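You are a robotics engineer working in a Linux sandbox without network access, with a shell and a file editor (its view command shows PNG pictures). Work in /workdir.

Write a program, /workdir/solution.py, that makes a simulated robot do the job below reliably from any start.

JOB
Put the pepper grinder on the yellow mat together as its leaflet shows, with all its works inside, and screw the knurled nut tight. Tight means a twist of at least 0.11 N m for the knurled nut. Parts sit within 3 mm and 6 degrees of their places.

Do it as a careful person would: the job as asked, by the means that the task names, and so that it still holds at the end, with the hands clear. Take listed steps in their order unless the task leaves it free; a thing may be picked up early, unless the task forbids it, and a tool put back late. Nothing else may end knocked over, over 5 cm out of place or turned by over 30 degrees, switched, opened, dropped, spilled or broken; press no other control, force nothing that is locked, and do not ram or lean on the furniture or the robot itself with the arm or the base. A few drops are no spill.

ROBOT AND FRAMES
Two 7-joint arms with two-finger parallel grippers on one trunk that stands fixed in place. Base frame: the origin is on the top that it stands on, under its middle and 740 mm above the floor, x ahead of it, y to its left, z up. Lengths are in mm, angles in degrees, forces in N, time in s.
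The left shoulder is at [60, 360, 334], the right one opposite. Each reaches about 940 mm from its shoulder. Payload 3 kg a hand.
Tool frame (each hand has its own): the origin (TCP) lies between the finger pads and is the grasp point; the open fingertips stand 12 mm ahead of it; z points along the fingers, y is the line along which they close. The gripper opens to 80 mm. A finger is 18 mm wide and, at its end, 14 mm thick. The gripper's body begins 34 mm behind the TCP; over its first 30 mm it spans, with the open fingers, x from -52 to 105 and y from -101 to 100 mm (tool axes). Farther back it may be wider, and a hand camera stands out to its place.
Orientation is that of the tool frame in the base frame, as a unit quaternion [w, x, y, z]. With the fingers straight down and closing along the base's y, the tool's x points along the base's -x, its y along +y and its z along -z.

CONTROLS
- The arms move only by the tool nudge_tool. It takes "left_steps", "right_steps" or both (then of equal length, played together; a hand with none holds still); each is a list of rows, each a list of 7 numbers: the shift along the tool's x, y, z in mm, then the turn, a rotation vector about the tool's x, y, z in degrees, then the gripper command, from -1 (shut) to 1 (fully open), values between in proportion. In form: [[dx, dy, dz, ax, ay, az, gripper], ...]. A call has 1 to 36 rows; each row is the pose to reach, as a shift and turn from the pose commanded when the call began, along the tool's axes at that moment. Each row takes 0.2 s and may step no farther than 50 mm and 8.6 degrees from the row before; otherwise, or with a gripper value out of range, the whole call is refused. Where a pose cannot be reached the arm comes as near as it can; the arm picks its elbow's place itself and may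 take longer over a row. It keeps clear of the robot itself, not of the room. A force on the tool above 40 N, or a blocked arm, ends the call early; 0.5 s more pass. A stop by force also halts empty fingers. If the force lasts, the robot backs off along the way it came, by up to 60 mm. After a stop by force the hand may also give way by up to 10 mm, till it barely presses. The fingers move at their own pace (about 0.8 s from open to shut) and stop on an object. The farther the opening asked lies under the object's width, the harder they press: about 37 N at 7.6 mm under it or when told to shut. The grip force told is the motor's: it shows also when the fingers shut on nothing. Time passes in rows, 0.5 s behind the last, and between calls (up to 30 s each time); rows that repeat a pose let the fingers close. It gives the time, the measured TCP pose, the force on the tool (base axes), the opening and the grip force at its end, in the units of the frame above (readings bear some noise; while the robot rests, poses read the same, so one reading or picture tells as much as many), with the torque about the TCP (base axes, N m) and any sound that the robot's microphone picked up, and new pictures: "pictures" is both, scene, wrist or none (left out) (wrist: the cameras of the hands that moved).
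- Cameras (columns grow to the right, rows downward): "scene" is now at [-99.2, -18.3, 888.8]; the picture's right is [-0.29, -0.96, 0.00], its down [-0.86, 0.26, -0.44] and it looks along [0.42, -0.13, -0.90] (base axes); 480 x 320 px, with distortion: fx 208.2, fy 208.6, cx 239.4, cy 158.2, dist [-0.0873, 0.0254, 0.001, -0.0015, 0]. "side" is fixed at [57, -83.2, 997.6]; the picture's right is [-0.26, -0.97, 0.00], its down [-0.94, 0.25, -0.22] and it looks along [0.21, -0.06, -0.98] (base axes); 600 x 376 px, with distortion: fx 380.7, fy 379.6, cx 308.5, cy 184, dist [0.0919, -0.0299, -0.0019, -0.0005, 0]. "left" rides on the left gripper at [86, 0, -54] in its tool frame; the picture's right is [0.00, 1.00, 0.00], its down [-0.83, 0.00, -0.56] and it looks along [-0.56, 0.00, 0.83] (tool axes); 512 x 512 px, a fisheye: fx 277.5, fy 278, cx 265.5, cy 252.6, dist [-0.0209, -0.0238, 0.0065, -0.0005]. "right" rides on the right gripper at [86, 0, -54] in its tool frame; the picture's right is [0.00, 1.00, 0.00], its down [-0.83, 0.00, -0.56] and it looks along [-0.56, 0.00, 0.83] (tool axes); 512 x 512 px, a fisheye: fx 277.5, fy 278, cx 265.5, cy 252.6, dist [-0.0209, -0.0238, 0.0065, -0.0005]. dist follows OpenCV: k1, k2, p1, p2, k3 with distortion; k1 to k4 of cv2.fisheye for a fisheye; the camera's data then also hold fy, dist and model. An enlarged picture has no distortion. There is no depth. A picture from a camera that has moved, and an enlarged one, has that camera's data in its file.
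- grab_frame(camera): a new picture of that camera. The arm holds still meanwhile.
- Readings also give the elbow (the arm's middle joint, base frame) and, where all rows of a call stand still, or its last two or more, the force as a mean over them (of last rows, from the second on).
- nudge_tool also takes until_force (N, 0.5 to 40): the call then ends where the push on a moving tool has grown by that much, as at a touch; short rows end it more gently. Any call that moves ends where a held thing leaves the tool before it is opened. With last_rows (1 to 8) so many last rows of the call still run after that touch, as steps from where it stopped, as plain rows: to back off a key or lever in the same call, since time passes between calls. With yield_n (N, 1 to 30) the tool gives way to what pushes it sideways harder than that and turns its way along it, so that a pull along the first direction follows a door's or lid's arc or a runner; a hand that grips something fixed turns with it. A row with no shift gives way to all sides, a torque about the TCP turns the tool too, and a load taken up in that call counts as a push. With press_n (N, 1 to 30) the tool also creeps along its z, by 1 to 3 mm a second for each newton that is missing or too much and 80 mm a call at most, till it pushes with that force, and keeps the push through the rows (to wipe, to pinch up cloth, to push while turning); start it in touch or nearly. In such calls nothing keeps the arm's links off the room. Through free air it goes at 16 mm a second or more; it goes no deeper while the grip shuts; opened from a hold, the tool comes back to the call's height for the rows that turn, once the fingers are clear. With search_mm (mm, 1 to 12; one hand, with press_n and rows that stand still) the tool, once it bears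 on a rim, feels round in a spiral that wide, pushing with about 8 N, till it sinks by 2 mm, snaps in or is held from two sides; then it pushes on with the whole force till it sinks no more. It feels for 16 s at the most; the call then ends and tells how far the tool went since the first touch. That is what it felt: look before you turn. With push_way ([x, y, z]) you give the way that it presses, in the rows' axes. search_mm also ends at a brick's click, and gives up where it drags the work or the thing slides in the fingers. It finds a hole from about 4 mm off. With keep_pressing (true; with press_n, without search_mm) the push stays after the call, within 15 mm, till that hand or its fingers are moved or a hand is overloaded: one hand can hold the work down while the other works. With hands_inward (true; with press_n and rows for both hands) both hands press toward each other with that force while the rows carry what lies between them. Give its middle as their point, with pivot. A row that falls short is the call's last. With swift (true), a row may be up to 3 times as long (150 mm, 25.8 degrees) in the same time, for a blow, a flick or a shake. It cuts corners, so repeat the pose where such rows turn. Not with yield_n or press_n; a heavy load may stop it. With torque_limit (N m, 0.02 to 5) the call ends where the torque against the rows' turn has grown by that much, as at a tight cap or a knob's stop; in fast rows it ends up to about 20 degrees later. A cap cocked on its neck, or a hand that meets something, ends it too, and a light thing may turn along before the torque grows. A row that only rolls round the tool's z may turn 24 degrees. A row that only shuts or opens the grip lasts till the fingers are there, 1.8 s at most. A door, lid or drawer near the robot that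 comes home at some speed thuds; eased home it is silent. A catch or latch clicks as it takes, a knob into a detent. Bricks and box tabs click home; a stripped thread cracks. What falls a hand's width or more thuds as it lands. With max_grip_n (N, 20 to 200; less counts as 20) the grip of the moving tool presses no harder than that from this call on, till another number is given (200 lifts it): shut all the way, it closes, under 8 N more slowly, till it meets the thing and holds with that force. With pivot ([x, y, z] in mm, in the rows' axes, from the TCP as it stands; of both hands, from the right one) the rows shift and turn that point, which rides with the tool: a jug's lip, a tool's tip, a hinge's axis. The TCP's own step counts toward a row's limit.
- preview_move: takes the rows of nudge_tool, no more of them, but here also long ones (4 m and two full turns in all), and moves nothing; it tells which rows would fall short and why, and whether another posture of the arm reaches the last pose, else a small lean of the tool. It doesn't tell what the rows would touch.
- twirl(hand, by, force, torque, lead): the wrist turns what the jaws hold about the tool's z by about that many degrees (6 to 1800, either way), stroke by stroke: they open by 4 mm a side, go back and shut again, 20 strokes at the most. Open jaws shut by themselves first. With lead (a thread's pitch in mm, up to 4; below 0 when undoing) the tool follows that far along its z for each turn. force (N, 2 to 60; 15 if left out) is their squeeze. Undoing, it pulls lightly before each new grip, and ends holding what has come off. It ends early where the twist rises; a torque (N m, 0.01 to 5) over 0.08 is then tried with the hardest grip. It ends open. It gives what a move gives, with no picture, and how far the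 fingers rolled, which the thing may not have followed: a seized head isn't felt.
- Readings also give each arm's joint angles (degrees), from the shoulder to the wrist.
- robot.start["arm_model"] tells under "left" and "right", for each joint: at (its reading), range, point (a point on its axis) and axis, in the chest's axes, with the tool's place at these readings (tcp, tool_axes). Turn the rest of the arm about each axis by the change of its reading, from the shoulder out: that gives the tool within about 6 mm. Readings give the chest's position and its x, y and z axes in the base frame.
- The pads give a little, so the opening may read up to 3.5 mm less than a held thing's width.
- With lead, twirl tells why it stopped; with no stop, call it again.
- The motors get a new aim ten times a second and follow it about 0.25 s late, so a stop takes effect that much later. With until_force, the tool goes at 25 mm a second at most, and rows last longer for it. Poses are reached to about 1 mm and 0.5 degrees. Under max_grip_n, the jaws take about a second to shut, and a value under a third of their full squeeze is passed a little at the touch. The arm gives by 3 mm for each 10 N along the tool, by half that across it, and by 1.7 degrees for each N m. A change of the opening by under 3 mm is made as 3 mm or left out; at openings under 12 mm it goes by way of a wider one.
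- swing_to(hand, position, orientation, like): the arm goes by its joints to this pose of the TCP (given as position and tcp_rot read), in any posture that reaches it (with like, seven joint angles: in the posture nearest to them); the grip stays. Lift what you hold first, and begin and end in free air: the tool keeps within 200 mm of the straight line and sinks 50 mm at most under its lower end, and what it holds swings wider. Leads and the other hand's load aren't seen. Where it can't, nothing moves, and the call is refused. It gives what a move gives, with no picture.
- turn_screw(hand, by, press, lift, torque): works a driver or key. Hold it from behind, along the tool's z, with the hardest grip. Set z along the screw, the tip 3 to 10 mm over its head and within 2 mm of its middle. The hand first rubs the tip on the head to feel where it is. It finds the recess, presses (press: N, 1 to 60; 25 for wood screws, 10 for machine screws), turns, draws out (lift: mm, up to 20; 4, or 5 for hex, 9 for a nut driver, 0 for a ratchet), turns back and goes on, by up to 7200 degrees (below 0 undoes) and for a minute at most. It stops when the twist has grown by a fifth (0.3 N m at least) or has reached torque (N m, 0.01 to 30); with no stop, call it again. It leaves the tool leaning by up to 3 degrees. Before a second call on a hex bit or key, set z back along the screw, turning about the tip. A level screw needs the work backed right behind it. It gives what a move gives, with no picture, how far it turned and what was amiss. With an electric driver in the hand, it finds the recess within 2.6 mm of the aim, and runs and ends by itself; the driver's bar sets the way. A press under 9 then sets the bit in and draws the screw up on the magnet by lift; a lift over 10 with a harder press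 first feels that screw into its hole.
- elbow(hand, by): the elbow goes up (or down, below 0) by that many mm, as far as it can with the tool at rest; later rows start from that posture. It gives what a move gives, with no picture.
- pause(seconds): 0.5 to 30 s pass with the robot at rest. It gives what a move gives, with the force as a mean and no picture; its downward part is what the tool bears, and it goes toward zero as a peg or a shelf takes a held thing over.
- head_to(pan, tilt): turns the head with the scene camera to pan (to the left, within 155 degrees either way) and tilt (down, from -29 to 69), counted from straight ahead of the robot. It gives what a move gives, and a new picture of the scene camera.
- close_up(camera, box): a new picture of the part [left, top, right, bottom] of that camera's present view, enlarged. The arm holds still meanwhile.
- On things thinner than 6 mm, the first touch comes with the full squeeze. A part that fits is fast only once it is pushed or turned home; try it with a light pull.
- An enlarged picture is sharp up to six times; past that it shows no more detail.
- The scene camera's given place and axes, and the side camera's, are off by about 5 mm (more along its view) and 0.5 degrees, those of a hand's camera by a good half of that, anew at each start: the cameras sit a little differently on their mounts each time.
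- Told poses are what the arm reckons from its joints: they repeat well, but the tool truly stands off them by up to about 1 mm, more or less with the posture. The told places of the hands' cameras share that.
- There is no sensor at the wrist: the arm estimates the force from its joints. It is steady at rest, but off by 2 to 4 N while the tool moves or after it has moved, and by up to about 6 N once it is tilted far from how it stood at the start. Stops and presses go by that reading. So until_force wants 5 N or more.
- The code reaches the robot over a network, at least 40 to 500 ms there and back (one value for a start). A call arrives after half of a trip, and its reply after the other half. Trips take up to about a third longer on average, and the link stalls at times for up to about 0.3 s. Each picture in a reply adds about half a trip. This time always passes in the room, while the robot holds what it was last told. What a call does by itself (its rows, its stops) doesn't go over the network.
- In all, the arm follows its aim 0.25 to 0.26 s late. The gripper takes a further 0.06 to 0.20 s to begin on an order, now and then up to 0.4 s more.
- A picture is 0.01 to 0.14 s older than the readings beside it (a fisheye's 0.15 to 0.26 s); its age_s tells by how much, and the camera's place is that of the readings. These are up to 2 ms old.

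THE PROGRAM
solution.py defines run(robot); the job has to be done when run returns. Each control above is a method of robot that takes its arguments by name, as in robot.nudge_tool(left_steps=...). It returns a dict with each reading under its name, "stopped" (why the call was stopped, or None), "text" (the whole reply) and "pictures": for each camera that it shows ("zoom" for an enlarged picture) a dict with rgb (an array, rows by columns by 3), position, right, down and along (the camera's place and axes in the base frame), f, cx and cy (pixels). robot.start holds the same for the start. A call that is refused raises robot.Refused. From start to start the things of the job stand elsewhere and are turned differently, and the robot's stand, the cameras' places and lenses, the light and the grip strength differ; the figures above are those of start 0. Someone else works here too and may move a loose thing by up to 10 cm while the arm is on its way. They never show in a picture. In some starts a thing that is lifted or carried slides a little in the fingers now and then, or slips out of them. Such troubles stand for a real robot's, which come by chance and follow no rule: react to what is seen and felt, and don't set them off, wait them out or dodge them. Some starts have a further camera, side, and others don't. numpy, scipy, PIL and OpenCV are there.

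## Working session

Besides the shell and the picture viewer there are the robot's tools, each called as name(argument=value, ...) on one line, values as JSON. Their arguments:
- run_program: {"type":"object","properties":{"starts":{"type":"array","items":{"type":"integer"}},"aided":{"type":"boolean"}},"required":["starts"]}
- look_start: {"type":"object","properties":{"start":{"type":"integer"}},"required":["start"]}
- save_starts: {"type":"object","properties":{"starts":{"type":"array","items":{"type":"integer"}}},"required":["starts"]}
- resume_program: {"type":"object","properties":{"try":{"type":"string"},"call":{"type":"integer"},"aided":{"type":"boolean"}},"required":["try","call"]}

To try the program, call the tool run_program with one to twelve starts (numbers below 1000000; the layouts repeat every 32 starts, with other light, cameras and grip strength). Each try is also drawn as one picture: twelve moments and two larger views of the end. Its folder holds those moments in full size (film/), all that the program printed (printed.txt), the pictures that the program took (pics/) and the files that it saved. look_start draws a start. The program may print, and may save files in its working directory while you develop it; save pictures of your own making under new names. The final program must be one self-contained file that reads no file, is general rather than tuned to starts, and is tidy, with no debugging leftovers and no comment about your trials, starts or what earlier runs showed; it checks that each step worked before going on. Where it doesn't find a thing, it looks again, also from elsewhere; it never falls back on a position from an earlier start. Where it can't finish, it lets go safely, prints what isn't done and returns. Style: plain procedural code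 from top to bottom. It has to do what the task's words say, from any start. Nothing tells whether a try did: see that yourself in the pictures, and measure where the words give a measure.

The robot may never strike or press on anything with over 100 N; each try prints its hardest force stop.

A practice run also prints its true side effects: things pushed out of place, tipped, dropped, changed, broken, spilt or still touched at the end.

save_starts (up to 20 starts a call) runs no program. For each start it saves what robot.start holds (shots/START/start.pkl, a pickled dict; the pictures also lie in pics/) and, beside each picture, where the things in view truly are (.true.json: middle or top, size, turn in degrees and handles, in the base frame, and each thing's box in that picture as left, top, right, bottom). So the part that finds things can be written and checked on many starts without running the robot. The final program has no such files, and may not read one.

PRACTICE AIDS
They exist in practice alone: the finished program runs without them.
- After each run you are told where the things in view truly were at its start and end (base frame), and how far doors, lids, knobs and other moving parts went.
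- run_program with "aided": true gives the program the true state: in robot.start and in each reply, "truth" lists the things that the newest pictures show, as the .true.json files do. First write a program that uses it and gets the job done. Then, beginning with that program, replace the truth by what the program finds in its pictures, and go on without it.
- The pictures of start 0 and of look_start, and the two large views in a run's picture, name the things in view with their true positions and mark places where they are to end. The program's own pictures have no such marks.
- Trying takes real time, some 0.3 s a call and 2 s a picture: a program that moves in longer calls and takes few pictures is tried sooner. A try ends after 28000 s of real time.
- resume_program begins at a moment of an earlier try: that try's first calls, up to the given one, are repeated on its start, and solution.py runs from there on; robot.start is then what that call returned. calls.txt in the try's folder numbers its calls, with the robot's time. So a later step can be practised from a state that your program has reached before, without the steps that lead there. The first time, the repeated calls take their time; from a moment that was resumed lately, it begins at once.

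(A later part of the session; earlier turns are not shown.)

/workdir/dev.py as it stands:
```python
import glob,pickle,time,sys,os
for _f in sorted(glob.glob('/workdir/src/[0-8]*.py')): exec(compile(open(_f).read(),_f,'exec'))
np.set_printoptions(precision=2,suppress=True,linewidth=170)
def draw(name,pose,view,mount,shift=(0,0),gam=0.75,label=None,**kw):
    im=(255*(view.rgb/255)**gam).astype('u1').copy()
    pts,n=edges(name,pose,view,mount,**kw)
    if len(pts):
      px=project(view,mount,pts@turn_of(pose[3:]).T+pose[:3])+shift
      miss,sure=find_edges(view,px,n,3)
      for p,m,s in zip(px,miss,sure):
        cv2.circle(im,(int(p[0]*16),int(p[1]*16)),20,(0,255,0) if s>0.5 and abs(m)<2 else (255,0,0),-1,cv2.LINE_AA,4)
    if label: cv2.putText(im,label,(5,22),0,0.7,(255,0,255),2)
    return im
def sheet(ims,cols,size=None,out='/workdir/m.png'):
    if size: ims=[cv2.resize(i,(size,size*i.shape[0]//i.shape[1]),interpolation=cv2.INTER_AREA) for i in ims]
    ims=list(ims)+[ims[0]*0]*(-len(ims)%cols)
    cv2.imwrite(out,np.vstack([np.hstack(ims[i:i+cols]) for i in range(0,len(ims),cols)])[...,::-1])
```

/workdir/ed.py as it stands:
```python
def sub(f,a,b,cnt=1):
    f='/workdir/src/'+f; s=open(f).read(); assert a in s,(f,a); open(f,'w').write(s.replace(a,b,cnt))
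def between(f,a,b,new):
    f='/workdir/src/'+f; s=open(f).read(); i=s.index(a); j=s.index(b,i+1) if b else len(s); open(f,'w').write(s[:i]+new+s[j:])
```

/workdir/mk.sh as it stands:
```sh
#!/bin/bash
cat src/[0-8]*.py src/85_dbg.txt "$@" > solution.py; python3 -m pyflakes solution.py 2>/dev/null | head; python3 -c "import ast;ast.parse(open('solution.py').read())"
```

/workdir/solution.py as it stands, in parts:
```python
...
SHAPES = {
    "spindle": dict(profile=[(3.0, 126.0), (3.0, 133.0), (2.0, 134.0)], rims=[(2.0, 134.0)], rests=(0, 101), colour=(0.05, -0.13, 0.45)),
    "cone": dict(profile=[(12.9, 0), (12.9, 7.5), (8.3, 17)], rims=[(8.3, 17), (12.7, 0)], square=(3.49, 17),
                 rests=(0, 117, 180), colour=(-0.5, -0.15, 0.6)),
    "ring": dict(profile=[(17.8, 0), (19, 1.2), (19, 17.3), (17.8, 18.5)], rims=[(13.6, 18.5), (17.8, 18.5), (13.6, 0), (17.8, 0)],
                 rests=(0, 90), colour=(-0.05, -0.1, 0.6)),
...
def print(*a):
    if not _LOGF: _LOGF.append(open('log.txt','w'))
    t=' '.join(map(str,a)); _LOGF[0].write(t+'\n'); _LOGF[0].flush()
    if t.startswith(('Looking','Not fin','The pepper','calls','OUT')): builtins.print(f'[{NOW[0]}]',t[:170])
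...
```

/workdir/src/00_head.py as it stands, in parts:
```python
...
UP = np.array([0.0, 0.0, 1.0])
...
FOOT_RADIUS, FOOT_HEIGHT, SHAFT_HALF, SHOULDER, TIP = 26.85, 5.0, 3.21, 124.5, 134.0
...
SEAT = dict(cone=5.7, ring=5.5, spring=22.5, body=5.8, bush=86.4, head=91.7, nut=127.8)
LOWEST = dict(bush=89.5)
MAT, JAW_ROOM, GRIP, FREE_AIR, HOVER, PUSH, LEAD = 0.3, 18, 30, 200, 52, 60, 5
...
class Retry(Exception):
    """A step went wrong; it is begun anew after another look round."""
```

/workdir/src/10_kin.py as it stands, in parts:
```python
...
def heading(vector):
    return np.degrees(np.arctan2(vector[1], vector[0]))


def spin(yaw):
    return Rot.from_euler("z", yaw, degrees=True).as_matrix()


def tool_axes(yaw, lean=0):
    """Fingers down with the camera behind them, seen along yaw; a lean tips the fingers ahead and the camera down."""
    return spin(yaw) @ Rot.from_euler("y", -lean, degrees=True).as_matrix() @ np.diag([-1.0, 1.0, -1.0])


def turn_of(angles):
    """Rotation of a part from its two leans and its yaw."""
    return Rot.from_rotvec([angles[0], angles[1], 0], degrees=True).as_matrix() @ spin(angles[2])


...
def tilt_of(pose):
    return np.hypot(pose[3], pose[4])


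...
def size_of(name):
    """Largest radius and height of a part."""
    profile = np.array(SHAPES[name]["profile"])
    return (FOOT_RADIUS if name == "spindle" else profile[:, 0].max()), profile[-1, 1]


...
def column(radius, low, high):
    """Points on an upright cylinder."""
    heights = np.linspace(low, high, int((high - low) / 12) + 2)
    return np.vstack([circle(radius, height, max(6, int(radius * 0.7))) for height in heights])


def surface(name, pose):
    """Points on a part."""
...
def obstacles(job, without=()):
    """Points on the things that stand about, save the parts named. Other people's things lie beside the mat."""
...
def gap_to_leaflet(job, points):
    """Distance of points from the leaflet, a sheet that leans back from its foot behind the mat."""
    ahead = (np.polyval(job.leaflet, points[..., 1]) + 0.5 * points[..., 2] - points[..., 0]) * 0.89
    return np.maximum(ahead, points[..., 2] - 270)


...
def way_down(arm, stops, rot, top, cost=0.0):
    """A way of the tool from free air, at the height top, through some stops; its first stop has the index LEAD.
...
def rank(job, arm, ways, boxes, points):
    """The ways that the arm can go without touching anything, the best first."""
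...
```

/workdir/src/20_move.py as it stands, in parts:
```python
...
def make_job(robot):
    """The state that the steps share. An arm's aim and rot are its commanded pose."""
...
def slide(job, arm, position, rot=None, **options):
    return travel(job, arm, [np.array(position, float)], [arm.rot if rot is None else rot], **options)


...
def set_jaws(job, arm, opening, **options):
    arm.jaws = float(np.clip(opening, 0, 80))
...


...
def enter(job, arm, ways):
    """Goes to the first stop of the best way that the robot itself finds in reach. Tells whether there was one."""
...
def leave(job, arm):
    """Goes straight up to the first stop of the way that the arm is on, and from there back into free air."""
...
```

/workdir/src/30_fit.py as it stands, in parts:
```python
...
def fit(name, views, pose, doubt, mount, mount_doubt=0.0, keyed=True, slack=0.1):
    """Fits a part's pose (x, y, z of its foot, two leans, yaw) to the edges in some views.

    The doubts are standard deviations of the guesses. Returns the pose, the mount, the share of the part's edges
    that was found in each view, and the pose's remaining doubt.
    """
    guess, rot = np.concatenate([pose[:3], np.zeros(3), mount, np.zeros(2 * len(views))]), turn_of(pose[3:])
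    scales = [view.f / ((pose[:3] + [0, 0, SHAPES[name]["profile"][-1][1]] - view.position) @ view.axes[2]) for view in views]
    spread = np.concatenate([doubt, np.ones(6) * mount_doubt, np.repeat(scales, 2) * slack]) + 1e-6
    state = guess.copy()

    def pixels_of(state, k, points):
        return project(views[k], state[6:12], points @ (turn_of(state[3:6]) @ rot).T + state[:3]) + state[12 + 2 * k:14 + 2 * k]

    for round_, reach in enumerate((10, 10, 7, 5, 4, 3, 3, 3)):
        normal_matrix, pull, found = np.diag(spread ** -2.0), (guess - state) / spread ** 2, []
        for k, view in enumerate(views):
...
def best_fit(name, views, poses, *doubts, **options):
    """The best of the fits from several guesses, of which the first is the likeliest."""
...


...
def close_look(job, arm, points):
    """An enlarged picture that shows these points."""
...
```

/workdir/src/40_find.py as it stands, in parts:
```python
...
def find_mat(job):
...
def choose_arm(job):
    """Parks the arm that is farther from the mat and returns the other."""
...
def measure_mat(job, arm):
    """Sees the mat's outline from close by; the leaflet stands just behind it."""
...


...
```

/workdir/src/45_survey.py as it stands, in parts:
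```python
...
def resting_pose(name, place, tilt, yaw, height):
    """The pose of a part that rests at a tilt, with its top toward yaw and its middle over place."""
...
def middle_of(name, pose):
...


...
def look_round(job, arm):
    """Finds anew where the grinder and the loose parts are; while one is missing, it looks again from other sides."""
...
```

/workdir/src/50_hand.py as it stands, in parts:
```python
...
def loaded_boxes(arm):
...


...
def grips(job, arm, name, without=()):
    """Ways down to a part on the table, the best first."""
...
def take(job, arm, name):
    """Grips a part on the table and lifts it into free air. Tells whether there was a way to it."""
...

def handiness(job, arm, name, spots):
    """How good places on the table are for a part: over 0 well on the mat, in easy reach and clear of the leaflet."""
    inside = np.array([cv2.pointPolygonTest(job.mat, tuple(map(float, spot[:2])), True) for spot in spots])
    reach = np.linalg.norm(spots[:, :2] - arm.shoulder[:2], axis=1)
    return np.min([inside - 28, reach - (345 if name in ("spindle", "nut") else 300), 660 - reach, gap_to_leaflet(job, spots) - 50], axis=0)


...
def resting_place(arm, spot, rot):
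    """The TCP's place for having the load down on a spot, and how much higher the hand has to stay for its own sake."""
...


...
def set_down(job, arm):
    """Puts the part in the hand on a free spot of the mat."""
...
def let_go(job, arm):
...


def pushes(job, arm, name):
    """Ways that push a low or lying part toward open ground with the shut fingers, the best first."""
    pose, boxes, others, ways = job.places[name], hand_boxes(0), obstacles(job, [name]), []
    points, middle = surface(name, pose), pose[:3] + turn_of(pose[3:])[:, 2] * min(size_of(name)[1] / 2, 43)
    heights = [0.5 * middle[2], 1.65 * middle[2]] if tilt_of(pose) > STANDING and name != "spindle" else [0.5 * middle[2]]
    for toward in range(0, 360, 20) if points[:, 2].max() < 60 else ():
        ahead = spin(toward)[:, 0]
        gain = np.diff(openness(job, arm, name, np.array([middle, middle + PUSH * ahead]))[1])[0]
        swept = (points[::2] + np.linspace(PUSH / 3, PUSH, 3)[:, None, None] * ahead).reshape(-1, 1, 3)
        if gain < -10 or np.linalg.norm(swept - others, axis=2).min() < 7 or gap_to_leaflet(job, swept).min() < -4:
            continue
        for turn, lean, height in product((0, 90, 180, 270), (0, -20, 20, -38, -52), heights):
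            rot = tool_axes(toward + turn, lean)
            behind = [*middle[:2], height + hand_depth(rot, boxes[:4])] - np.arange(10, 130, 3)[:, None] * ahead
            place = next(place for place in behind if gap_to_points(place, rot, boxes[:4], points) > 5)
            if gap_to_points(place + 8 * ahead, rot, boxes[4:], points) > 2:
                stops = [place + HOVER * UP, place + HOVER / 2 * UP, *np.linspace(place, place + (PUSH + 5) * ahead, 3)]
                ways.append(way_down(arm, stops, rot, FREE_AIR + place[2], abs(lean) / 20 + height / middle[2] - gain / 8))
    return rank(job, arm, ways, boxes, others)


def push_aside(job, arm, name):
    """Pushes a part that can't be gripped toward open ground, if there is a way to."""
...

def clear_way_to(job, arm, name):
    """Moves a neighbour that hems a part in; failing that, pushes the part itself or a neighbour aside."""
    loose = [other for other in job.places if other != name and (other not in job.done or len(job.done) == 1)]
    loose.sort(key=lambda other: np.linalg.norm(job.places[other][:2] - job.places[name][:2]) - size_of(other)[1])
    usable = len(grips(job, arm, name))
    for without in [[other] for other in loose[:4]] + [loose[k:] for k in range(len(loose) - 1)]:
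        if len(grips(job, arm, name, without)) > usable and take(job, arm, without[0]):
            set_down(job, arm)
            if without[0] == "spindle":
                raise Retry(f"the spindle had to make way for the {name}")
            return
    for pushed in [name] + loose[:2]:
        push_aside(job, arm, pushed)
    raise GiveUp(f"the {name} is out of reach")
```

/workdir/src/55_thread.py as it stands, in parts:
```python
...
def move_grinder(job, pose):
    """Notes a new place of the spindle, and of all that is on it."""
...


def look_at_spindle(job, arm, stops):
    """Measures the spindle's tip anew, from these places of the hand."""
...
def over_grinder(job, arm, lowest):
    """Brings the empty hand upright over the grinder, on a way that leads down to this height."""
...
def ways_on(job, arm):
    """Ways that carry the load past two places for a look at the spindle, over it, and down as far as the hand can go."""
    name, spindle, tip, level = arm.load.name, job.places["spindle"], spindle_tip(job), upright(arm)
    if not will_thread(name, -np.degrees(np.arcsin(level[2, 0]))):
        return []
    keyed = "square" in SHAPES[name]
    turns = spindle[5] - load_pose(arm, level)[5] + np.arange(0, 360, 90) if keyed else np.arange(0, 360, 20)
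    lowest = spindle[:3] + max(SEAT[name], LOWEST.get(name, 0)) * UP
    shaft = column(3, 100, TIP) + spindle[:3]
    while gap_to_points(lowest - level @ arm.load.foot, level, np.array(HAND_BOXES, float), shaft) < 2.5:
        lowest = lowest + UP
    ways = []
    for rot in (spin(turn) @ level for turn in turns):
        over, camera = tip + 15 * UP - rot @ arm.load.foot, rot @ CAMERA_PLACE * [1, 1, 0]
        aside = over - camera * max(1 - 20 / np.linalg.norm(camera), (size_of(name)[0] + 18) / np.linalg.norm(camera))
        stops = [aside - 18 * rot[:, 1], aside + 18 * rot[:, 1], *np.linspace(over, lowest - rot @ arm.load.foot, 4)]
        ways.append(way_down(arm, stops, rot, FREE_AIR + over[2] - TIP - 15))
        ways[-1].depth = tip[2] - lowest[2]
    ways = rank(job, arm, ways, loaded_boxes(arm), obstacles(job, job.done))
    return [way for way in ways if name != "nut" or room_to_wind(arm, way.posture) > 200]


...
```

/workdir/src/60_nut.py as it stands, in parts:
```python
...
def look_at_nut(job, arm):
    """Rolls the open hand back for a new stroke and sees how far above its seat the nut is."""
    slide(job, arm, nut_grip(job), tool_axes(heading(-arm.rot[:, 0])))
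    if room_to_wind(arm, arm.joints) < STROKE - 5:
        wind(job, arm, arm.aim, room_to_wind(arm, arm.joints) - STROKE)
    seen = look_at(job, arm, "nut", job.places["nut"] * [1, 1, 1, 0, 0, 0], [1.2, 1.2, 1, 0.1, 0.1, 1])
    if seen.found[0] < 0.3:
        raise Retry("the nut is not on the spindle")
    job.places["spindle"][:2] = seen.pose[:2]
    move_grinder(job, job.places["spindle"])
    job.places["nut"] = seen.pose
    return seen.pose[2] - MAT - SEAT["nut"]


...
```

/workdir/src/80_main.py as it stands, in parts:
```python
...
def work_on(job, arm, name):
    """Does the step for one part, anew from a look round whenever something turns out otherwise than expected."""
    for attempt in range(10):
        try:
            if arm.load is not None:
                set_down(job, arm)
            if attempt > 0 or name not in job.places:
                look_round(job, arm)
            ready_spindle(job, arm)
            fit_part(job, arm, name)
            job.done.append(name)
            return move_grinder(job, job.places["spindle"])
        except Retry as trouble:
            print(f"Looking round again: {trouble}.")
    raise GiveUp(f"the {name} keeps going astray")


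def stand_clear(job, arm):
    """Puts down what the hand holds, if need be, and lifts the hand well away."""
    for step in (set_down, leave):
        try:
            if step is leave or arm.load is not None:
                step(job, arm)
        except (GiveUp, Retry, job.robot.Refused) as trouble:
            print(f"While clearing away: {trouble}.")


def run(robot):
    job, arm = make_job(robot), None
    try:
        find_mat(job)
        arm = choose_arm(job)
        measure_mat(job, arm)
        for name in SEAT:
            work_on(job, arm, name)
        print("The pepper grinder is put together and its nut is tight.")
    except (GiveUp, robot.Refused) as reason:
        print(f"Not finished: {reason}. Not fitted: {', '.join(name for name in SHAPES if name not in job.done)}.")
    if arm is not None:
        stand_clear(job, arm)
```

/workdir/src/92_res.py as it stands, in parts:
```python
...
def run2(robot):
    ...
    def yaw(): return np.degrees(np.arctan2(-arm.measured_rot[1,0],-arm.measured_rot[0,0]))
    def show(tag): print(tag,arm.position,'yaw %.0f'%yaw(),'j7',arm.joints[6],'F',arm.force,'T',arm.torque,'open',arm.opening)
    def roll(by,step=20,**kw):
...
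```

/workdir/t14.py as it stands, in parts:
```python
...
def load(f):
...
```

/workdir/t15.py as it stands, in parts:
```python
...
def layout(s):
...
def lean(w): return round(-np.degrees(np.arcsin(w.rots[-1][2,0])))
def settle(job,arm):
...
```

```bash
cd /workdir && cat > t17.py <<'E'
from t15 import *
rng=np.random.default_rng(int(sys.argv[1])); tally={}
base={}
for s in range(16):
    job,arm=layout(s); settle(job,arm); base[s]=dict(job.places)
for it in range(int(sys.argv[2])):
    s=rng.integers(16); job,arm=layout(s); job.places={k:v.copy() for k,v in base[s].items()}
    name=rng.choice(list(SHAPES)); order=list(SHAPES); job.done=order[:max(1,order.index(name))]; move_grinder(job,job.places['spindle'])
    origin=job.places.pop(name)[:2]; sp=base[s]['spindle'][:2]
    tilt=rng.choice(SHAPES[name]['rests'][:1]+SHAPES[name]['rests'][1:2]*3+SHAPES[name]['rests'][2:])
    for _ in range(200):
        place=origin+(sp-origin)*rng.choice([0,0,rng.uniform()])+rng.normal(0,55,2)
        pose=resting_pose(name,place,tilt,rng.uniform(0,360),0); pts=surface(name,pose)
        if np.linalg.norm(pts[:,None]-obstacles(job),axis=2).min()>5 and gap_to_leaflet(job,pts).min()>-3 and place[1]>job.mat[:,1].min()-10 and np.linalg.norm(pts[:,:2]-arm.shoulder[:2],axis=1).min()>88 and all(np.linalg.norm(place-p[:2])>size_of(n)[0] for n,p in job.places.items()): break
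    job.places[name]=pose; w=grips(job,arm,name)
    if w: res='good' if tilt==0 or (lean(w[0])>=28 or lean(w[0])<=-48) else 'poor'
    else:
        loose=[n for n in job.places if n!=name and (n not in job.done or len(job.done)==1)]
        res='neigh' if grips(job,arm,name,loose) else 'push' if pushes(job,arm,name) else 'DEAD'
        print(s,res,name,tilt,place.round(),'mat y %.0f'%(place[1]-job.mat[:,1].mean()),'yaw %.0f'%heading(turn_of(pose[3:])[:,2]),'spindle',(sp-place).round(),'leaf %.0f'%gap_to_leaflet(job,pts).min(),flush=True)
    tally[(tilt>0,res)]=tally.get((tilt>0,res),0)+1
print(tally)
E
(python3 t17.py 1 110 > /tmp/a1.txt & python3 t17.py 2 110 > /tmp/a2.txt; wait); cat /tmp/a1.txt /tmp/a2.txt
```

```text
11 neigh ring 90 [ 332. -301.] mat y -4 yaw -139 spindle [-10. 180.] leaf 172
4 push bush 90 [ 305. -271.] mat y -74 yaw -70 spindle [97. 39.] leaf 187
1 neigh spring 90 [ 373. -318.] mat y -121 yaw -152 spindle [ 79. 100.] leaf 141
12 DEAD nut 0 [ 466. -189.] mat y 8 yaw -90 spindle [-39. -42.] leaf 56
11 push bush 90 [ 494. -467.] mat y -170 yaw -129 spindle [-172.  346.] leaf 30
15 push bush 90 [ 356. -568.] mat y -171 yaw -10 spindle [71. 32.] leaf 164
12 DEAD nut 90 [ 497. -201.] mat y -4 yaw -13 spindle [-70. -30.] leaf 30
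12 push ring 90 [ 168. -305.] mat y -108 yaw 67 spindle [259.  74.] leaf 316
8 push bush 90 [ 440. -657.] mat y -160 yaw -128 spindle [-88.  21.] leaf 83
10 push spring 90 [ 195. -286.] mat y -89 yaw -63 spindle [207. 167.] leaf 270
12 DEAD ring 90 [ 159. -249.] mat y -52 yaw -134 spindle [268.  18.] leaf 326
7 DEAD nut 90 [ 472. -125.] mat y 72 yaw 109 spindle [-19.  42.] leaf 52
0 push nut 90 [ 406. -347.] mat y -150 yaw 78 spindle [21. 71.] leaf 92
15 push ring 90 [ 535. -357.] mat y 40 yaw -3 spindle [-108. -179.] leaf 1
1 push nut 90 [ 363. -188.] mat y 9 yaw -105 spindle [ 89. -30.] leaf 147
10 push nut 90 [ 450. -357.] mat y -160 yaw -79 spindle [-48. 238.] leaf 42
8 neigh cone 117 [ 380. -525.] mat y -28 yaw -167 spindle [ -28. -111.] leaf 127
13 push cone 117 [ 164. -566.] mat y -169 yaw 119 spindle [250. 318.] leaf 316
7 push body 92 [ 379. -144.] mat y 53 yaw -12 spindle [74. 61.] leaf 104
13 neigh cone 117 [ 390. -311.] mat y 86 yaw 81 spindle [24. 63.] leaf 118
11 push body 92 [ 264. -197.] mat y 100 yaw 98 spindle [58. 76.] leaf 226
11 push head 95 [ 358. -219.] mat y 78 yaw 30 spindle [-36.  98.] leaf 143
8 push bush 90 [ 516. -476.] mat y 21 yaw -28 spindle [-164. -160.] leaf 7
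8 neigh cone 117 [ 414. -475.] mat y 22 yaw -144 spindle [ -62. -161.] leaf 95
6 push head 95 [ 475. -106.] mat y 91 yaw -82 spindle [-34. -92.] leaf 29
15 push head 141 [ 216. -414.] mat y -17 yaw 120 spindle [ 211. -122.] leaf 277
0 push bush 90 [  66. -189.] mat y 8 yaw 107 spindle [361. -87.] leaf 403
2 push spring 90 [ 192. -145.] mat y 152 yaw -121 spindle [235.  -6.] leaf 302
{(np.True_, 'good'): 35, (np.True_, 'poor'): 26, (np.True_, 'neigh'): 5, (np.True_, 'push'): 19, (np.False_, 'good'): 21, (np.False_, 'DEAD'): 1, (np.True_, 'DEAD'): 3}
2 push nut 90 [ 503. -287.] mat y 10 yaw 39 spindle [-76. 136.] leaf 22
9 neigh spring 90 [236. -92.] mat y 105 yaw -172 spindle [176. -64.] leaf 263
1 neigh ring 90 [ 252. -141.] mat y 56 yaw 2 spindle [200. -77.] leaf 243
6 push head 95 [490. -18.] mat y 179 yaw 75 spindle [ -49. -180.] leaf 16
11 neigh cone 117 [ 330. -343.] mat y -46 yaw 55 spindle [ -8. 222.] leaf 175
4 neigh cone 117 [249. -82.] mat y 115 yaw -61 spindle [ 153. -150.] leaf 237
13 DEAD nut 180 [ 453. -278.] mat y 119 yaw -90 spindle [-39.  30.] leaf 63
3 push ring 90 [ 470. -200.] mat y -3 yaw -64 spindle [ -28. -121.] leaf 38
11 push bush 90 [ 524. -347.] mat y -50 yaw -123 spindle [-202.  226.] leaf 4
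10 push spring 90 [ 353. -127.] mat y 70 yaw -30 spindle [49.  8.] leaf 131
15 push head 95 [ 273. -385.] mat y 12 yaw -123 spindle [ 154. -151.] leaf 223
5 neigh cone 117 [ 459. -155.] mat y 42 yaw 19 spindle [ -5. -78.] leaf 49
13 push head 124 [ 474. -304.] mat y 93 yaw 109 spindle [-60.  56.] leaf 38
2 push spring 90 [ 344. -110.] mat y 187 yaw -102 spindle [ 83. -41.] leaf 170
2 push body 92 [ 438. -246.] mat y 51 yaw 92 spindle [-11.  95.] leaf 73
11 push head 95 [258. -79.] mat y 218 yaw -12 spindle [ 64. -42.] leaf 237
3 DEAD spring 90 [ 405. -293.] mat y -96 yaw -134 spindle [ 37. -28.] leaf 100
8 neigh ring 90 [ 348. -410.] mat y 87 yaw -27 spindle [   4. -226.] leaf 150
10 push spring 90 [ 147. -200.] mat y -3 yaw -73 spindle [255.  81.] leaf 315
7 push bush 90 [  93. -135.] mat y 62 yaw 101 spindle [360.  52.] leaf 389
5 push bush 90 [ 505. -362.] mat y -165 yaw 2 spindle [-51. 129.] leaf 5
8 push bush 90 [ 516. -542.] mat y -45 yaw -83 spindle [-164.  -94.] leaf 10
3 push nut 0 [ 373. -319.] mat y -122 yaw -90 spindle [69. -2.] leaf 127
11 neigh ring 90 [ 457. -237.] mat y 60 yaw 80 spindle [-135.  116.] leaf 62
8 push ring 90 [ 240. -296.] mat y 201 yaw -77 spindle [ 112. -340.] leaf 240
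15 neigh spring 90 [ 437. -356.] mat y 41 yaw -35 spindle [ -10. -180.] leaf 88
6 push head 95 [ 415. -111.] mat y 86 yaw -5 spindle [ 26. -87.] leaf 85
13 push spring 90 [ 445. -284.] mat y 113 yaw 82 spindle [-31.  36.] leaf 74
1 push cone 117 [ 167. -227.] mat y -30 yaw -134 spindle [285.   9.] leaf 319
1 push bush 90 [ 402. -129.] mat y 68 yaw -147 spindle [ 50. -89.] leaf 110
13 push head 124 [ 255. -458.] mat y -61 yaw 92 spindle [159. 210.] leaf 228
14 push head 141 [ 253. -307.] mat y -110 yaw -119 spindle [214. 107.] leaf 239
12 push ring 90 [ 261. -313.] mat y -116 yaw -172 spindle [166.  82.] leaf 238
5 DEAD bush 90 [ 514. -247.] mat y -50 yaw -70 spindle [-60.  14.] leaf -3
15 push spindle 101 [ 495. -613.] mat y -216 yaw -93 spindle [-68.  77.] leaf 28
2 neigh ring 90 [ 455. -399.] mat y -102 yaw -19 spindle [-28. 248.] leaf 62
4 push bush 90 [ 263. -325.] mat y -128 yaw 166 spindle [139.  93.] leaf 226
10 push head 95 [ 232. -265.] mat y -68 yaw -84 spindle [170. 146.] leaf 228
{(np.False_, 'good'): 24, (np.True_, 'good'): 25, (np.True_, 'poor'): 23, (np.True_, 'push'): 25, (np.True_, 'neigh'): 9, (np.True_, 'DEAD'): 3, (np.False_, 'push'): 1}
```

```bash
cd /workdir && python3 - <<'E'
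from ed import *
s=open('src/50_hand.py').read(); i=s.index('def pushes'); tail=s[i:]; open('src/50_hand.py','w').write(s[:i])
open('src/54_room.py','w').write('# ---------------------------------------------------------------- making room\n\n'+tail)
sub('54_room.py','''def clear_way_to(job, arm, name):
    """Moves a neighbour that hems a part in; failing that, pushes the part itself or a neighbour aside."""''','''def drag_grinder(job, arm, name):
    """Slides the grinder over the mat, away from a part that it hems in, if there is room for that."""
    begin, others = job.places["spindle"][:3], obstacles(job, job.done)[:, :2]
    spots = np.array([begin + far * spin(toward)[:, 0] for toward in range(0, 360, 15) for far in (40, 70, 100, 130)])
    room = np.linalg.norm(np.linspace(begin, spots, 12)[2:, :, None, :2] - others, axis=3).min(2)
    merit = np.minimum(np.linalg.norm(spots - middle_of(name, job.places[name]), axis=1), 190) + np.minimum(room[-1], 100)
    free = (room.min(0) > FOOT_RADIUS + 5) & (handiness(job, arm, "spindle", spots) > 0)
    if len(job.done) > 1 and free.any():
        over_grinder(job, arm, GRINDER_GRIP)
        look_at_spindle(job, arm, arm.way.path[LEAD:LEAD + 2])
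        if slide(job, arm, job.places["spindle"][:3] + GRINDER_GRIP * UP, step=4, until_force=8):
            set_jaws(job, arm, 0, max_grip_n=GRIP)
            slide(job, arm, spots[free][merit[free].argmax()] + GRINDER_GRIP * UP, step=4, until_force=12)
            set_jaws(job, arm, 80)
        raise Retry(f"the grinder had to make way for the {name}")


def clear_way_to(job, arm, name):
    """Moves what hems a part in; failing that, pushes the part itself or a neighbour aside."""''')
sub('54_room.py','''    for pushed in [name] + loose[:2]:
        push_aside(job, arm, pushed)
''','''    if len(grips(job, arm, name, job.done)) > usable:
        drag_grinder(job, arm, name)
    push_aside(job, arm, name)
    if np.linalg.norm(job.places["spindle"][:2] - job.places[name][:2]) < 150:
        drag_grinder(job, arm, name)
    for neighbour in loose[:3]:
        push_aside(job, arm, neighbour)
''')
sub('00_head.py','LOWEST = dict(bush=89.5)','LOWEST, GRINDER_GRIP = dict(bush=89.5), 116')
sub('55_thread.py','''        ways.append(way_down(arm, stops, rot, FREE_AIR + over[2] - TIP - 15))
''','''        off_mat = max(0, 40 - inside_mat(job, aside))
        ways.append(way_down(arm, stops, rot, FREE_AIR + over[2] - TIP - 15, off_mat / 15))
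''')
sub('50_hand.py','''def handiness(job''','''def inside_mat(job, place):
    return cv2.pointPolygonTest(job.mat, tuple(map(float, place[:2])), True)


def handiness(job''')
sub('50_hand.py','np.array([cv2.pointPolygonTest(job.mat, tuple(map(float, spot[:2])), True) for spot in spots])','np.array([inside_mat(job, spot) for spot in spots])')
sub('60_nut.py','''    if seen.found[0] < 0.3:
        raise Retry("the nut is not on the spindle")''','''    if seen.found[0] < 0.4:
        view = close_look(job, arm, column(20, 0, 18) + job.places["nut"][:3])
        guesses = [(job.places["nut"] + [x, y, 0, 0, 0, 0]) * [1, 1, 1, 0, 0, 0] for x, y in product((0, -5, 5), repeat=2)]
        seen = best_fit("nut", [view], guesses, [2, 2, 0.7, 0.1, 0.1, 1], arm.mount)
    if seen.found[0] < 0.3:
        raise Retry("the nut is not on the spindle")''')
sub('80_main.py','range(10)','range(20)')
between('80_main.py','def stand_clear','def run(','''def lay_down(job, arm):
    """Lowers the load straight down till it meets something, and lets it go."""
    slide(job, arm, [*arm.aim[:2], 0], step=5, until_force=6)
    let_go(job, arm)


def rise(job, arm):
    leave(job, arm)
    slide(job, arm, [*arm.aim[:2], max(arm.aim[2], 300)], until_force=12)


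def stand_clear(job, arm):
    """Puts down what the hand holds, if need be, and lifts the hand well away."""
    for step in (set_down, lay_down, rise):
        try:
            if step is rise or arm.load is not None:
                step(job, arm)
        except (GiveUp, Retry, job.robot.Refused) as trouble:
            print(f"While clearing away: {trouble}.")


''')
E
cat > src/95_x.txt <<'E'
def topple(job,arm,name,rng,flip):
    import builtins
    global grip_choices
    keep=grip_choices
    grip_choices=lambda n,p: [(y,l,s,abs(l-24)/6) for y,l,s,c in keep(n,p)]
    ok=take(job,arm,name); grip_choices=keep
    if not ok: return
    for _ in range(30):
        spot=np.array([rng.uniform(260,470),job.mat[:,1].mean()+rng.uniform(-130,170),MAT])
        if np.linalg.norm(obstacles(job)[:,:2]-spot[:2],axis=1).min()<size_of(name)[1]/2+25: continue
        ways=[]
        for yaw in range(0,360,30):
            rot=tool_axes(yaw,-100 if flip else -62); place,drop=resting_place(arm,spot,rot); place=place+(drop+3)*UP
            ways.append(way_down(arm,np.linspace(place+HOVER*UP,place,4),rot,FREE_AIR+place[2],rng.uniform(0,6)))
        if enter(job,arm,rank(job,arm,ways,loaded_boxes(arm),obstacles(job))):
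            slide(job,arm,arm.way.path[-1],step=6,until_force=8); job.places[name]=resting_pose(name,spot,90,heading(arm.rot@arm.load.rot[:,2]),0); let_go(job,arm); leave(job,arm); return
    set_down(job,arm)
def _run(robot):
    job=make_job(robot); find_mat(job); arm=choose_arm(job); measure_mat(job,arm); rng=np.random.default_rng(int(abs(robot.start['right_position'][1])*10))
    try:
        look_round(job,arm)
        for name in rng.permutation(list(SHAPES))[:5]:
            try: topple(job,arm,str(name),rng,name in('nut','head','cone') and rng.uniform()<0.6)
            except Retry as e: print('OUT topple',e); look_round(job,arm)
        job.places={}; look_round(job,arm); print('OUT toppled',{n:round(tilt_of(p)) for n,p in job.places.items()})
        for name in SEAT: work_on(job,arm,name)
        print("The pepper grinder is put together and its nut is tight.")
    except (GiveUp,robot.Refused) as reason: print(f"Not finished: {reason}.")
    stand_clear(job,arm)
E
./mk.sh; grep -n "def mat_outline" -A3 src/40_find.py | head -2; cat runs/037_start0/calls.txt | sed -n '206,212p;230,236p' | cut -c1-150
```

```text
14:def mat_outline(pictures):
15-    """The corners of the largest yellow patch on the table, or None."""
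206 337.7 s nudge_tool
207 340.1 s nudge_tool
208 341.8 s nudge_tool
209 343.4 s nudge_tool
210 345.1 s nudge_tool
211 346.9 s nudge_tool
212 348.7 s swing_to
230 359.1 s close_up
231 359.3 s close_up
232 359.5 s close_up
233 359.7 s close_up
234 359.9 s close_up
```

run_program(starts=[0,2,8,13], aided=true)

```text
start 0: the program crashed; ended at 112 s after 68 calls; force stops 0; side effects: none; picture: runs/039_start0/film.png
truly, at the start (base frame, mm): grinder spindle middle [178.0, -190.0, 67.0], turned 105.0 degrees; grinding cone middle [228.0, -273.0, 9.0], turned 104.0 degrees; grinding ring middle [443.0, -158.0, 9.0], turned -150.0 degrees; grinder spring middle [385.0, -106.0, 10.0], turned 152.0 degrees; grinder body middle [341.0, -32.0, 43.0], turned 149.0 degrees; guide bush middle [261.0, -79.0, 6.0], turned 43.0 degrees; grinder head middle [326.0, -175.0, 18.0], turned -63.0 degrees; knurled nut middle [331.0, -341.0, 9.0], turned -138.0 degrees; leaflet middle [627.0, -195.0, 133.0], turned -94.0 degrees; cheese slate middle [425.0, 95.0, 7.0], turned -90.0 degrees; goat cheese box middle [425.0, 180.0, 14.0], turned -80.0 degrees; cheese safe roof middle [290.0, 132.0, 16.0], turned -90.0 degrees; leaflet middle [634.0, 295.0, 133.0], turned -90.0 degrees
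truly, at the end (base frame, mm): grinder spindle middle [313.0, -69.0, 15.0], turned 34.0 degrees; grinding cone middle [228.0, -273.0, 9.0], turned 104.0 degrees; grinding ring middle [443.0, -158.0, 9.0], turned -150.0 degrees; grinder spring middle [385.0, -106.0, 10.0], turned 152.0 degrees; grinder body middle [379.0, -9.0, 43.0], turned 141.0 degrees; guide bush middle [261.0, -79.0, 6.0], turned 43.0 degrees; grinder head middle [326.0, -175.0, 18.0], turned -63.0 degrees; knurled nut middle [331.0, -341.0, 9.0], turned -138.0 degrees; cheese slate middle [425.0, 95.0, 7.0], turned -90.0 degrees; cheese safe roof middle [290.0, 132.0, 16.0], turned -90.0 degrees; goat cheese box middle [425.0, 180.0, 14.0], turned -80.0 degrees; leaflet middle [627.0, -195.0, 133.0], turned -94.0 degrees; thumb nut middle [219.0, 260.0, 8.0], turned -90.0 degrees; gauze panel middle [346.0, 450.0, 48.0], turned -90.0 degrees; gauze panel middle [388.0, 450.0, 48.0], turned -90.0 degrees; gauze panel middle [304.0, 450.0, 48.0], turned -90.0 degrees
[39] Looking round again: the spindle slipped out of the fingers.
[68] calls 68 cpu 52.000724948
Traceback (most recent call last):
  File "solution.py", line 1566, in run
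    try: _run(robot)
         ~~~~^^^^^^^
  File "solution.py", line 1522, in run
    work_on(job, arm, name)
    ~~~~~~~^^^^^^^^^^^^^^^^
  File "solution.py", line 1485, in work_on
    ready_spindle(job, arm)
    ~~~~~~~~~~~~~^^^^^^^^^^
  File "solution.py", line 1448, in ready_spindle
    if take(job, arm, "spindle"):
       ~~~~^^^^^^^^^^^^^^^^^^^^^
  File "solution.py", line 1010, in take
    seen = look_at(job, arm, name, job.places[name], [3, 3, 0.5, 0.01, 0.01, 5])
  File "solution.py", line 924, in look_at
    return fit_any_yaw(name, [close_look(job, arm, surface(name, pose))], pose, doubt, arm.mount, arm.mount_doubt)
  File "solution.py", line 597, in fit_any_yaw
    return best_fit(name, views, [pose + [0, 0, 0, 0, 0, turn] for turn in range(0, 90 if keyed else 1, 15)], *doubts, **options)
  File "solution.py", line 1544, in best_fit
    r=_best_fit(name,views,poses,doubt,mount,mount_doubt,**kw)
  File "solution.py", line 590, in best_fit
    fits = [fit(name, views, pose, *doubts, **options) for pose in poses]
            ~~~^^^^^^^^^^^^^^^^^^^^^^^^^^^^^^^^^^^^^^^
  File "solution.py", line 574, in fit
    shift = best_shift(view, pixels, normals, min(80, int(2.5 * scales[k] * np.hypot(spread[:2].max(), spread[6]))))
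  File "solution.py", line 545, in best_shift
    across, along = contrast(view, pixels[:, None] + shifts, normals)
                    ~~~~~~~~^^^^^^^^^^^^^^^^^^^^^^^^^^^^^^^^^^^^^^^^^
  File "solution.py", line 522, in contrast
    du, dv = (cv2.remap(slope, u, v, cv2.INTER_LINEAR) for slope in view.slopes)
    ^^^^^^
  File "solution.py", line 522, in <genexpr>
    du, dv = (cv2.remap(slope, u, v, cv2.INTER_LINEAR) for slope in view.slopes)
              ~~~~~~~~~^^^^^^^^^^^^^^^^^^^^^^^^^^^^^^^
cv2.error: OpenCV(4.12.0) /io/opencv/modules/imgproc/src/imgwarp.cpp:1703: error: (-215:Assertion failed) !_map1.empty() in function 'remap'

start 2: the program ran to its end; ended at 812 s after 484 calls; force stops 0; side effects: none; picture: runs/039_start2/film.png
truly, at the start (base frame, mm): grinder spindle middle [257.0, -257.0, 67.0], turned 83.0 degrees; grinding cone middle [374.0, -383.0, 9.0], turned 131.0 degrees; grinding ring middle [421.0, -452.0, 9.0], turned 75.0 degrees; grinder spring middle [288.0, -135.0, 10.0], turned -5.0 degrees; grinder body middle [452.0, -348.0, 43.0], turned -88.0 degrees; guide bush middle [356.0, -279.0, 6.0], turned 93.0 degrees; grinder head middle [249.0, -429.0, 18.0], turned -42.0 degrees; knurled nut middle [373.0, -219.0, 9.0], turned 7.0 degrees; leaflet middle [634.0, 195.0, 133.0], turned -90.0 degrees; leaflet middle [637.0, -288.0, 133.0], turned -91.0 degrees; cheese slate middle [425.0, -5.0, 7.0], turned -90.0 degrees; goat cheese box middle [425.0, 80.0, 14.0], turned -80.0 degrees; leaflet middle [951.0, 5.0, 133.0], turned 90.0 degrees; cheese safe roof middle [290.0, 32.0, 16.0], turned -90.0 degrees
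truly, at the end (base frame, mm): grinder spindle middle [429.0, -148.0, 67.0], turned -82.0 degrees; grinding cone middle [428.0, -148.0, 15.0], turned 8.0 degrees; grinding ring middle [429.0, -148.0, 15.0], turned -102.0 degrees; grinder spring middle [429.0, -148.0, 33.0], turned 87.0 degrees; grinder body middle [430.0, -148.0, 49.0], turned 87.0 degrees; guide bush middle [429.0, -148.0, 92.0], turned 166.0 degrees; grinder head middle [429.0, -148.0, 110.0], turned -174.0 degrees; knurled nut middle [429.0, -148.0, 136.0], turned 51.0 degrees; cheese slate middle [425.0, -5.0, 7.0], turned -90.0 degrees; cheese safe roof middle [290.0, 32.0, 16.0], turned -90.0 degrees; goat cheese box middle [425.0, 80.0, 14.0], turned -80.0 degrees; gauze panel middle [346.0, 350.0, 48.0], turned -90.0 degrees; gauze panel middle [388.0, 350.0, 48.0], turned -90.0 degrees; gauze panel middle [304.0, 350.0, 48.0], turned -90.0 degrees; leaflet middle [637.0, -288.0, 133.0], turned -91.0 degrees; gauze panel middle [262.0, 350.0, 48.0], turned -90.0 degrees
[104] Looking round again: the ring slipped out of the fingers.
[481] The pepper grinder is put together and its nut is tight.
[484] calls 484 cpu 49.538915136

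start 8: the program ran to its end; ended at 880 s after 478 calls; force stops 0; side effects: none; picture: runs/039_start8/film.png
truly, at the start (base frame, mm): grinder spindle middle [195.0, -631.0, 67.0], turned -170.0 degrees; grinding cone middle [389.0, -569.0, 9.0], turned 58.0 degrees; grinding ring middle [314.0, -384.0, 9.0], turned -136.0 degrees; grinder spring middle [300.0, -283.0, 10.0], turned 96.0 degrees; grinder body middle [351.0, -481.0, 43.0], turned 22.0 degrees; guide bush middle [477.0, -580.0, 6.0], turned -83.0 degrees; grinder head middle [438.0, -437.0, 18.0], turned -63.0 degrees; knurled nut middle [270.0, -662.0, 9.0], turned 13.0 degrees; leaflet middle [634.0, -5.0, 133.0], turned -90.0 degrees; goat cheese box middle [425.0, -120.0, 14.0], turned -80.0 degrees; leaflet middle [630.0, -450.0, 133.0], turned -87.0 degrees; cheese slate middle [425.0, -205.0, 7.0], turned -90.0 degrees; gauze panel middle [388.0, 150.0, 48.0], turned -90.0 degrees; cheese safe frame middle [328.0, -5.0, 57.0], turned -90.0 degrees; gauze panel middle [346.0, 150.0, 48.0], turned -90.0 degrees; gauze panel middle [304.0, 150.0, 48.0], turned -90.0 degrees
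truly, at the end (base frame, mm): grinder spindle middle [354.0, -636.0, 67.0], turned 104.0 degrees; grinding cone middle [354.0, -636.0, 15.0], turned 103.0 degrees; grinding ring middle [354.0, -636.0, 15.0], turned -18.0 degrees; grinder spring middle [354.0, -636.0, 33.0], turned -135.0 degrees; grinder body middle [354.0, -637.0, 49.0], turned -119.0 degrees; guide bush middle [353.0, -636.0, 92.0], turned -169.0 degrees; grinder head middle [354.0, -637.0, 110.0], turned -168.0 degrees; knurled nut middle [354.0, -636.0, 136.0], turned 95.0 degrees; leaflet middle [630.0, -450.0, 133.0], turned -87.0 degrees; gauze panel middle [346.0, 150.0, 48.0], turned -90.0 degrees; gauze panel middle [388.0, 150.0, 48.0], turned -90.0 degrees; gauze panel middle [304.0, 150.0, 48.0], turned -90.0 degrees; gauze panel middle [262.0, 150.0, 48.0], turned -90.0 degrees
[475] The pepper grinder is put together and its nut is tight.
[478] calls 478 cpu 42.896364828

start 13: the program ran to its end; ended at 787 s after 447 calls; force stops 0; side effects: none; picture: runs/039_start13/film.png
truly, at the start (base frame, mm): grinder spindle middle [414.0, -248.0, 67.0], turned -14.0 degrees; grinding cone middle [133.0, -478.0, 9.0], turned 8.0 degrees; grinding ring middle [403.0, -393.0, 9.0], turned 141.0 degrees; grinder spring middle [428.0, -319.0, 10.0], turned 21.0 degrees; grinder body middle [429.0, -505.0, 43.0], turned 0.0 degrees; guide bush middle [297.0, -545.0, 6.0], turned -24.0 degrees; grinder head middle [276.0, -385.0, 18.0], turned -108.0 degrees; knurled nut middle [359.0, -482.0, 9.0], turned -125.0 degrees; leaflet middle [634.0, 95.0, 133.0], turned -90.0 degrees; goat cheese box middle [425.0, -20.0, 14.0], turned -80.0 degrees; cheese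 slate middle [425.0, -105.0, 7.0], turned -90.0 degrees; leaflet middle [632.0, -350.0, 133.0], turned -91.0 degrees; cheese safe frame middle [328.0, 95.0, 57.0], turned -90.0 degrees; cheese safe roof middle [290.0, -68.0, 16.0], turned -90.0 degrees; gauze panel middle [388.0, 250.0, 48.0], turned -90.0 degrees
truly, at the end (base frame, mm): grinder spindle middle [416.0, -250.0, 67.0], turned -172.0 degrees; grinding cone middle [416.0, -250.0, 15.0], turned -169.0 degrees; grinding ring middle [416.0, -250.0, 15.0], turned -18.0 degrees; grinder spring middle [416.0, -249.0, 33.0], turned -119.0 degrees; grinder body middle [416.0, -250.0, 49.0], turned -170.0 degrees; guide bush middle [416.0, -250.0, 92.0], turned 154.0 degrees; grinder head middle [416.0, -250.0, 110.0], turned 96.0 degrees; knurled nut middle [416.0, -250.0, 136.0], turned -51.0 degrees; cheese slate middle [425.0, -105.0, 7.0], turned -90.0 degrees; cheese safe roof middle [290.0, -68.0, 16.0], turned -90.0 degrees; goat cheese box middle [425.0, -20.0, 14.0], turned -80.0 degrees; leaflet middle [632.0, -350.0, 133.0], turned -91.0 degrees; gauze panel middle [346.0, 250.0, 48.0], turned -90.0 degrees; gauze panel middle [388.0, 250.0, 48.0], turned -90.0 degrees; gauze panel middle [304.0, 250.0, 48.0], turned -90.0 degrees; gauze panel middle [262.0, 250.0, 48.0], turned -90.0 degrees
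[444] The pepper grinder is put together and its nut is tight.
[447] calls 447 cpu 40.469758607
```

```bash
cd /workdir && grep -v -e 'stops so far' -e 'DBG found' -e REFUSED runs/039_start0/log.txt | cut -c1-230 | head -30; ls src; wc -l src/[0-8]*.py | tail -1
```

```text
  [30] survey 1 cpu 10 missing [] {'bush': [-1.0, 0.0, 0, np.float64(0.0)], 'ring': [-0.0, 1.0, 0, np.float64(0.0)], 'nut': [0.0, 0.0, 0, np.float64(0.0)], 'spring': [-1.0, 2.0, 0, np.float64(0.0)], 'cone': [-0.0, 0.0, 0, np.float
  survey spindle [ 177.3  -190.28    0.3     0.      0.     15.31] [0.72 0.66] T [ 178. -190.   67.  105.    0.]
  [33] enter #0 of 8 lean -38 arc cost 3.9 gap 25 [ 177.3  -190.28  111.3 ] [ 39. -20.   3. 168.  18.  68.  14.]
  [34] fit 0 take spindle [ 178.16 -189.69    0.29    0.      0.     14.9 ] d [ 0.86  0.59 -0.01  0.    0.   -0.41] found [0.82] T [ 178. -190.   67.  105.    0.]
  [39] !! truth moved body [341. -32.  43. 149.   0.] -> [378.  -9.  44. 141.   1.]
  [39] >> nudge_tool ['stopped in row 5 (right hand): the held thing left the tool; the commanded pose is now the measured one']
Looking round again: the spindle slipped out of the fingers.
  [64] survey 2 cpu 36 missing [] {'bush': [-1.0, 0.0, 0, np.float64(0.0)], 'ring': [-0.0, 1.0, 0, np.float64(0.0)], 'head': [-0.0, 0.0, 0, np.float64(0.0)], 'body': [-1.0, 2.0, 0, np.float64(0.0)], 'spring': [-1.0, 2.0, 0, np.flo
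  survey spindle [ 297.82 -132.66   28.62  -98.57   22.02   77.41] [0.73 0.74] T [313. -69.  15.  34. 101.]
  [67] enter #0 of 5 lean -12  cost 24.0 gap 8 [307.88 -87.64  19.65] [ 47.   9.   2. 154. -12.  28. -18.]
calls 68 cpu 52.000724948
00_head.py
10_kin.py
20_move.py
30_fit.py
40_find.py
45_survey.py
50_hand.py
54_room.py
55_thread.py
60_nut.py
80_main.py
85_dbg.txt
86_stub.txt
90_test.py
91_creep.py
92_head.txt
92_res.py
93_res.py
94_head.txt
95_x.txt
96_data.txt
 1527 total
```

View /workdir/runs/039_start0/film.png

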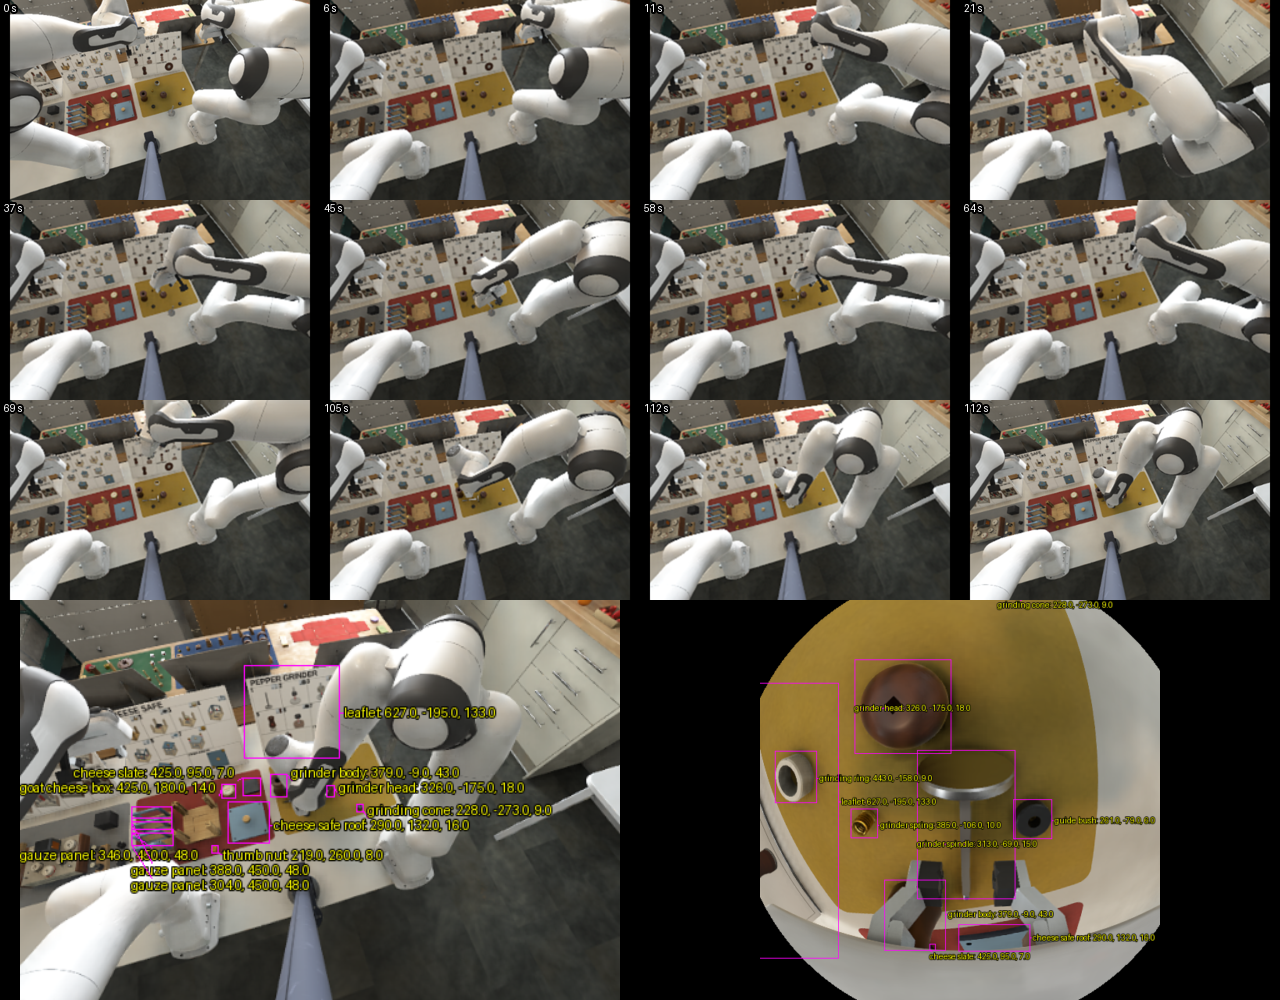

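```bash
cd /workdir && python3 - <<'E'
from ed import *
sub('30_fit.py','''    scales = [view.f / ((pose[:3] + [0, 0, SHAPES[name]["profile"][-1][1]] - view.position) @ view.axes[2]) for view in views]
''','''    top = pose[:3] + rot[:, 2] * size_of(name)[1]
    scales = [view.f / max((top - view.position) @ view.axes[2], np.linalg.norm(top - view.position) / 2) for view in views]
''')
E
cat > src/94_head.txt <<'E'
_mj=make_job
def make_job(robot):
    robot.start['pictures']=pickle.load(open(f'/workdir/shots/{START%32}/start.pkl','rb'))['pictures']
    return _mj(robot)
def _run(robot):
    job=make_job(robot); find_mat(job); arm=job.arms['right']; job.done=DONE; arm.mount=np.array(MOUNT,float); job.spindle_yaw=YAW
    if arm.mount.any(): arm.mount_doubt=np.zeros(6)
    try:
        slide(job,arm,[*arm.aim[:2],max(arm.aim[2],230)]); measure_mat(job,arm)
        for name in SEAT:
            if name not in job.done: work_on(job,arm,name)
            if name==LAST: break
        print("The pepper grinder is put together and its nut is tight.")
    except (GiveUp,robot.Refused) as reason: print(f"Not finished: {reason}.")
    stand_clear(job,arm)
E
echo "START,DONE,MOUNT,YAW,LAST=0,['spindle'],[0]*6,0,'cone'" > /tmp/p.txt; ./mk.sh src/94_head.txt /tmp/p.txt
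```

```text
(no output)
```

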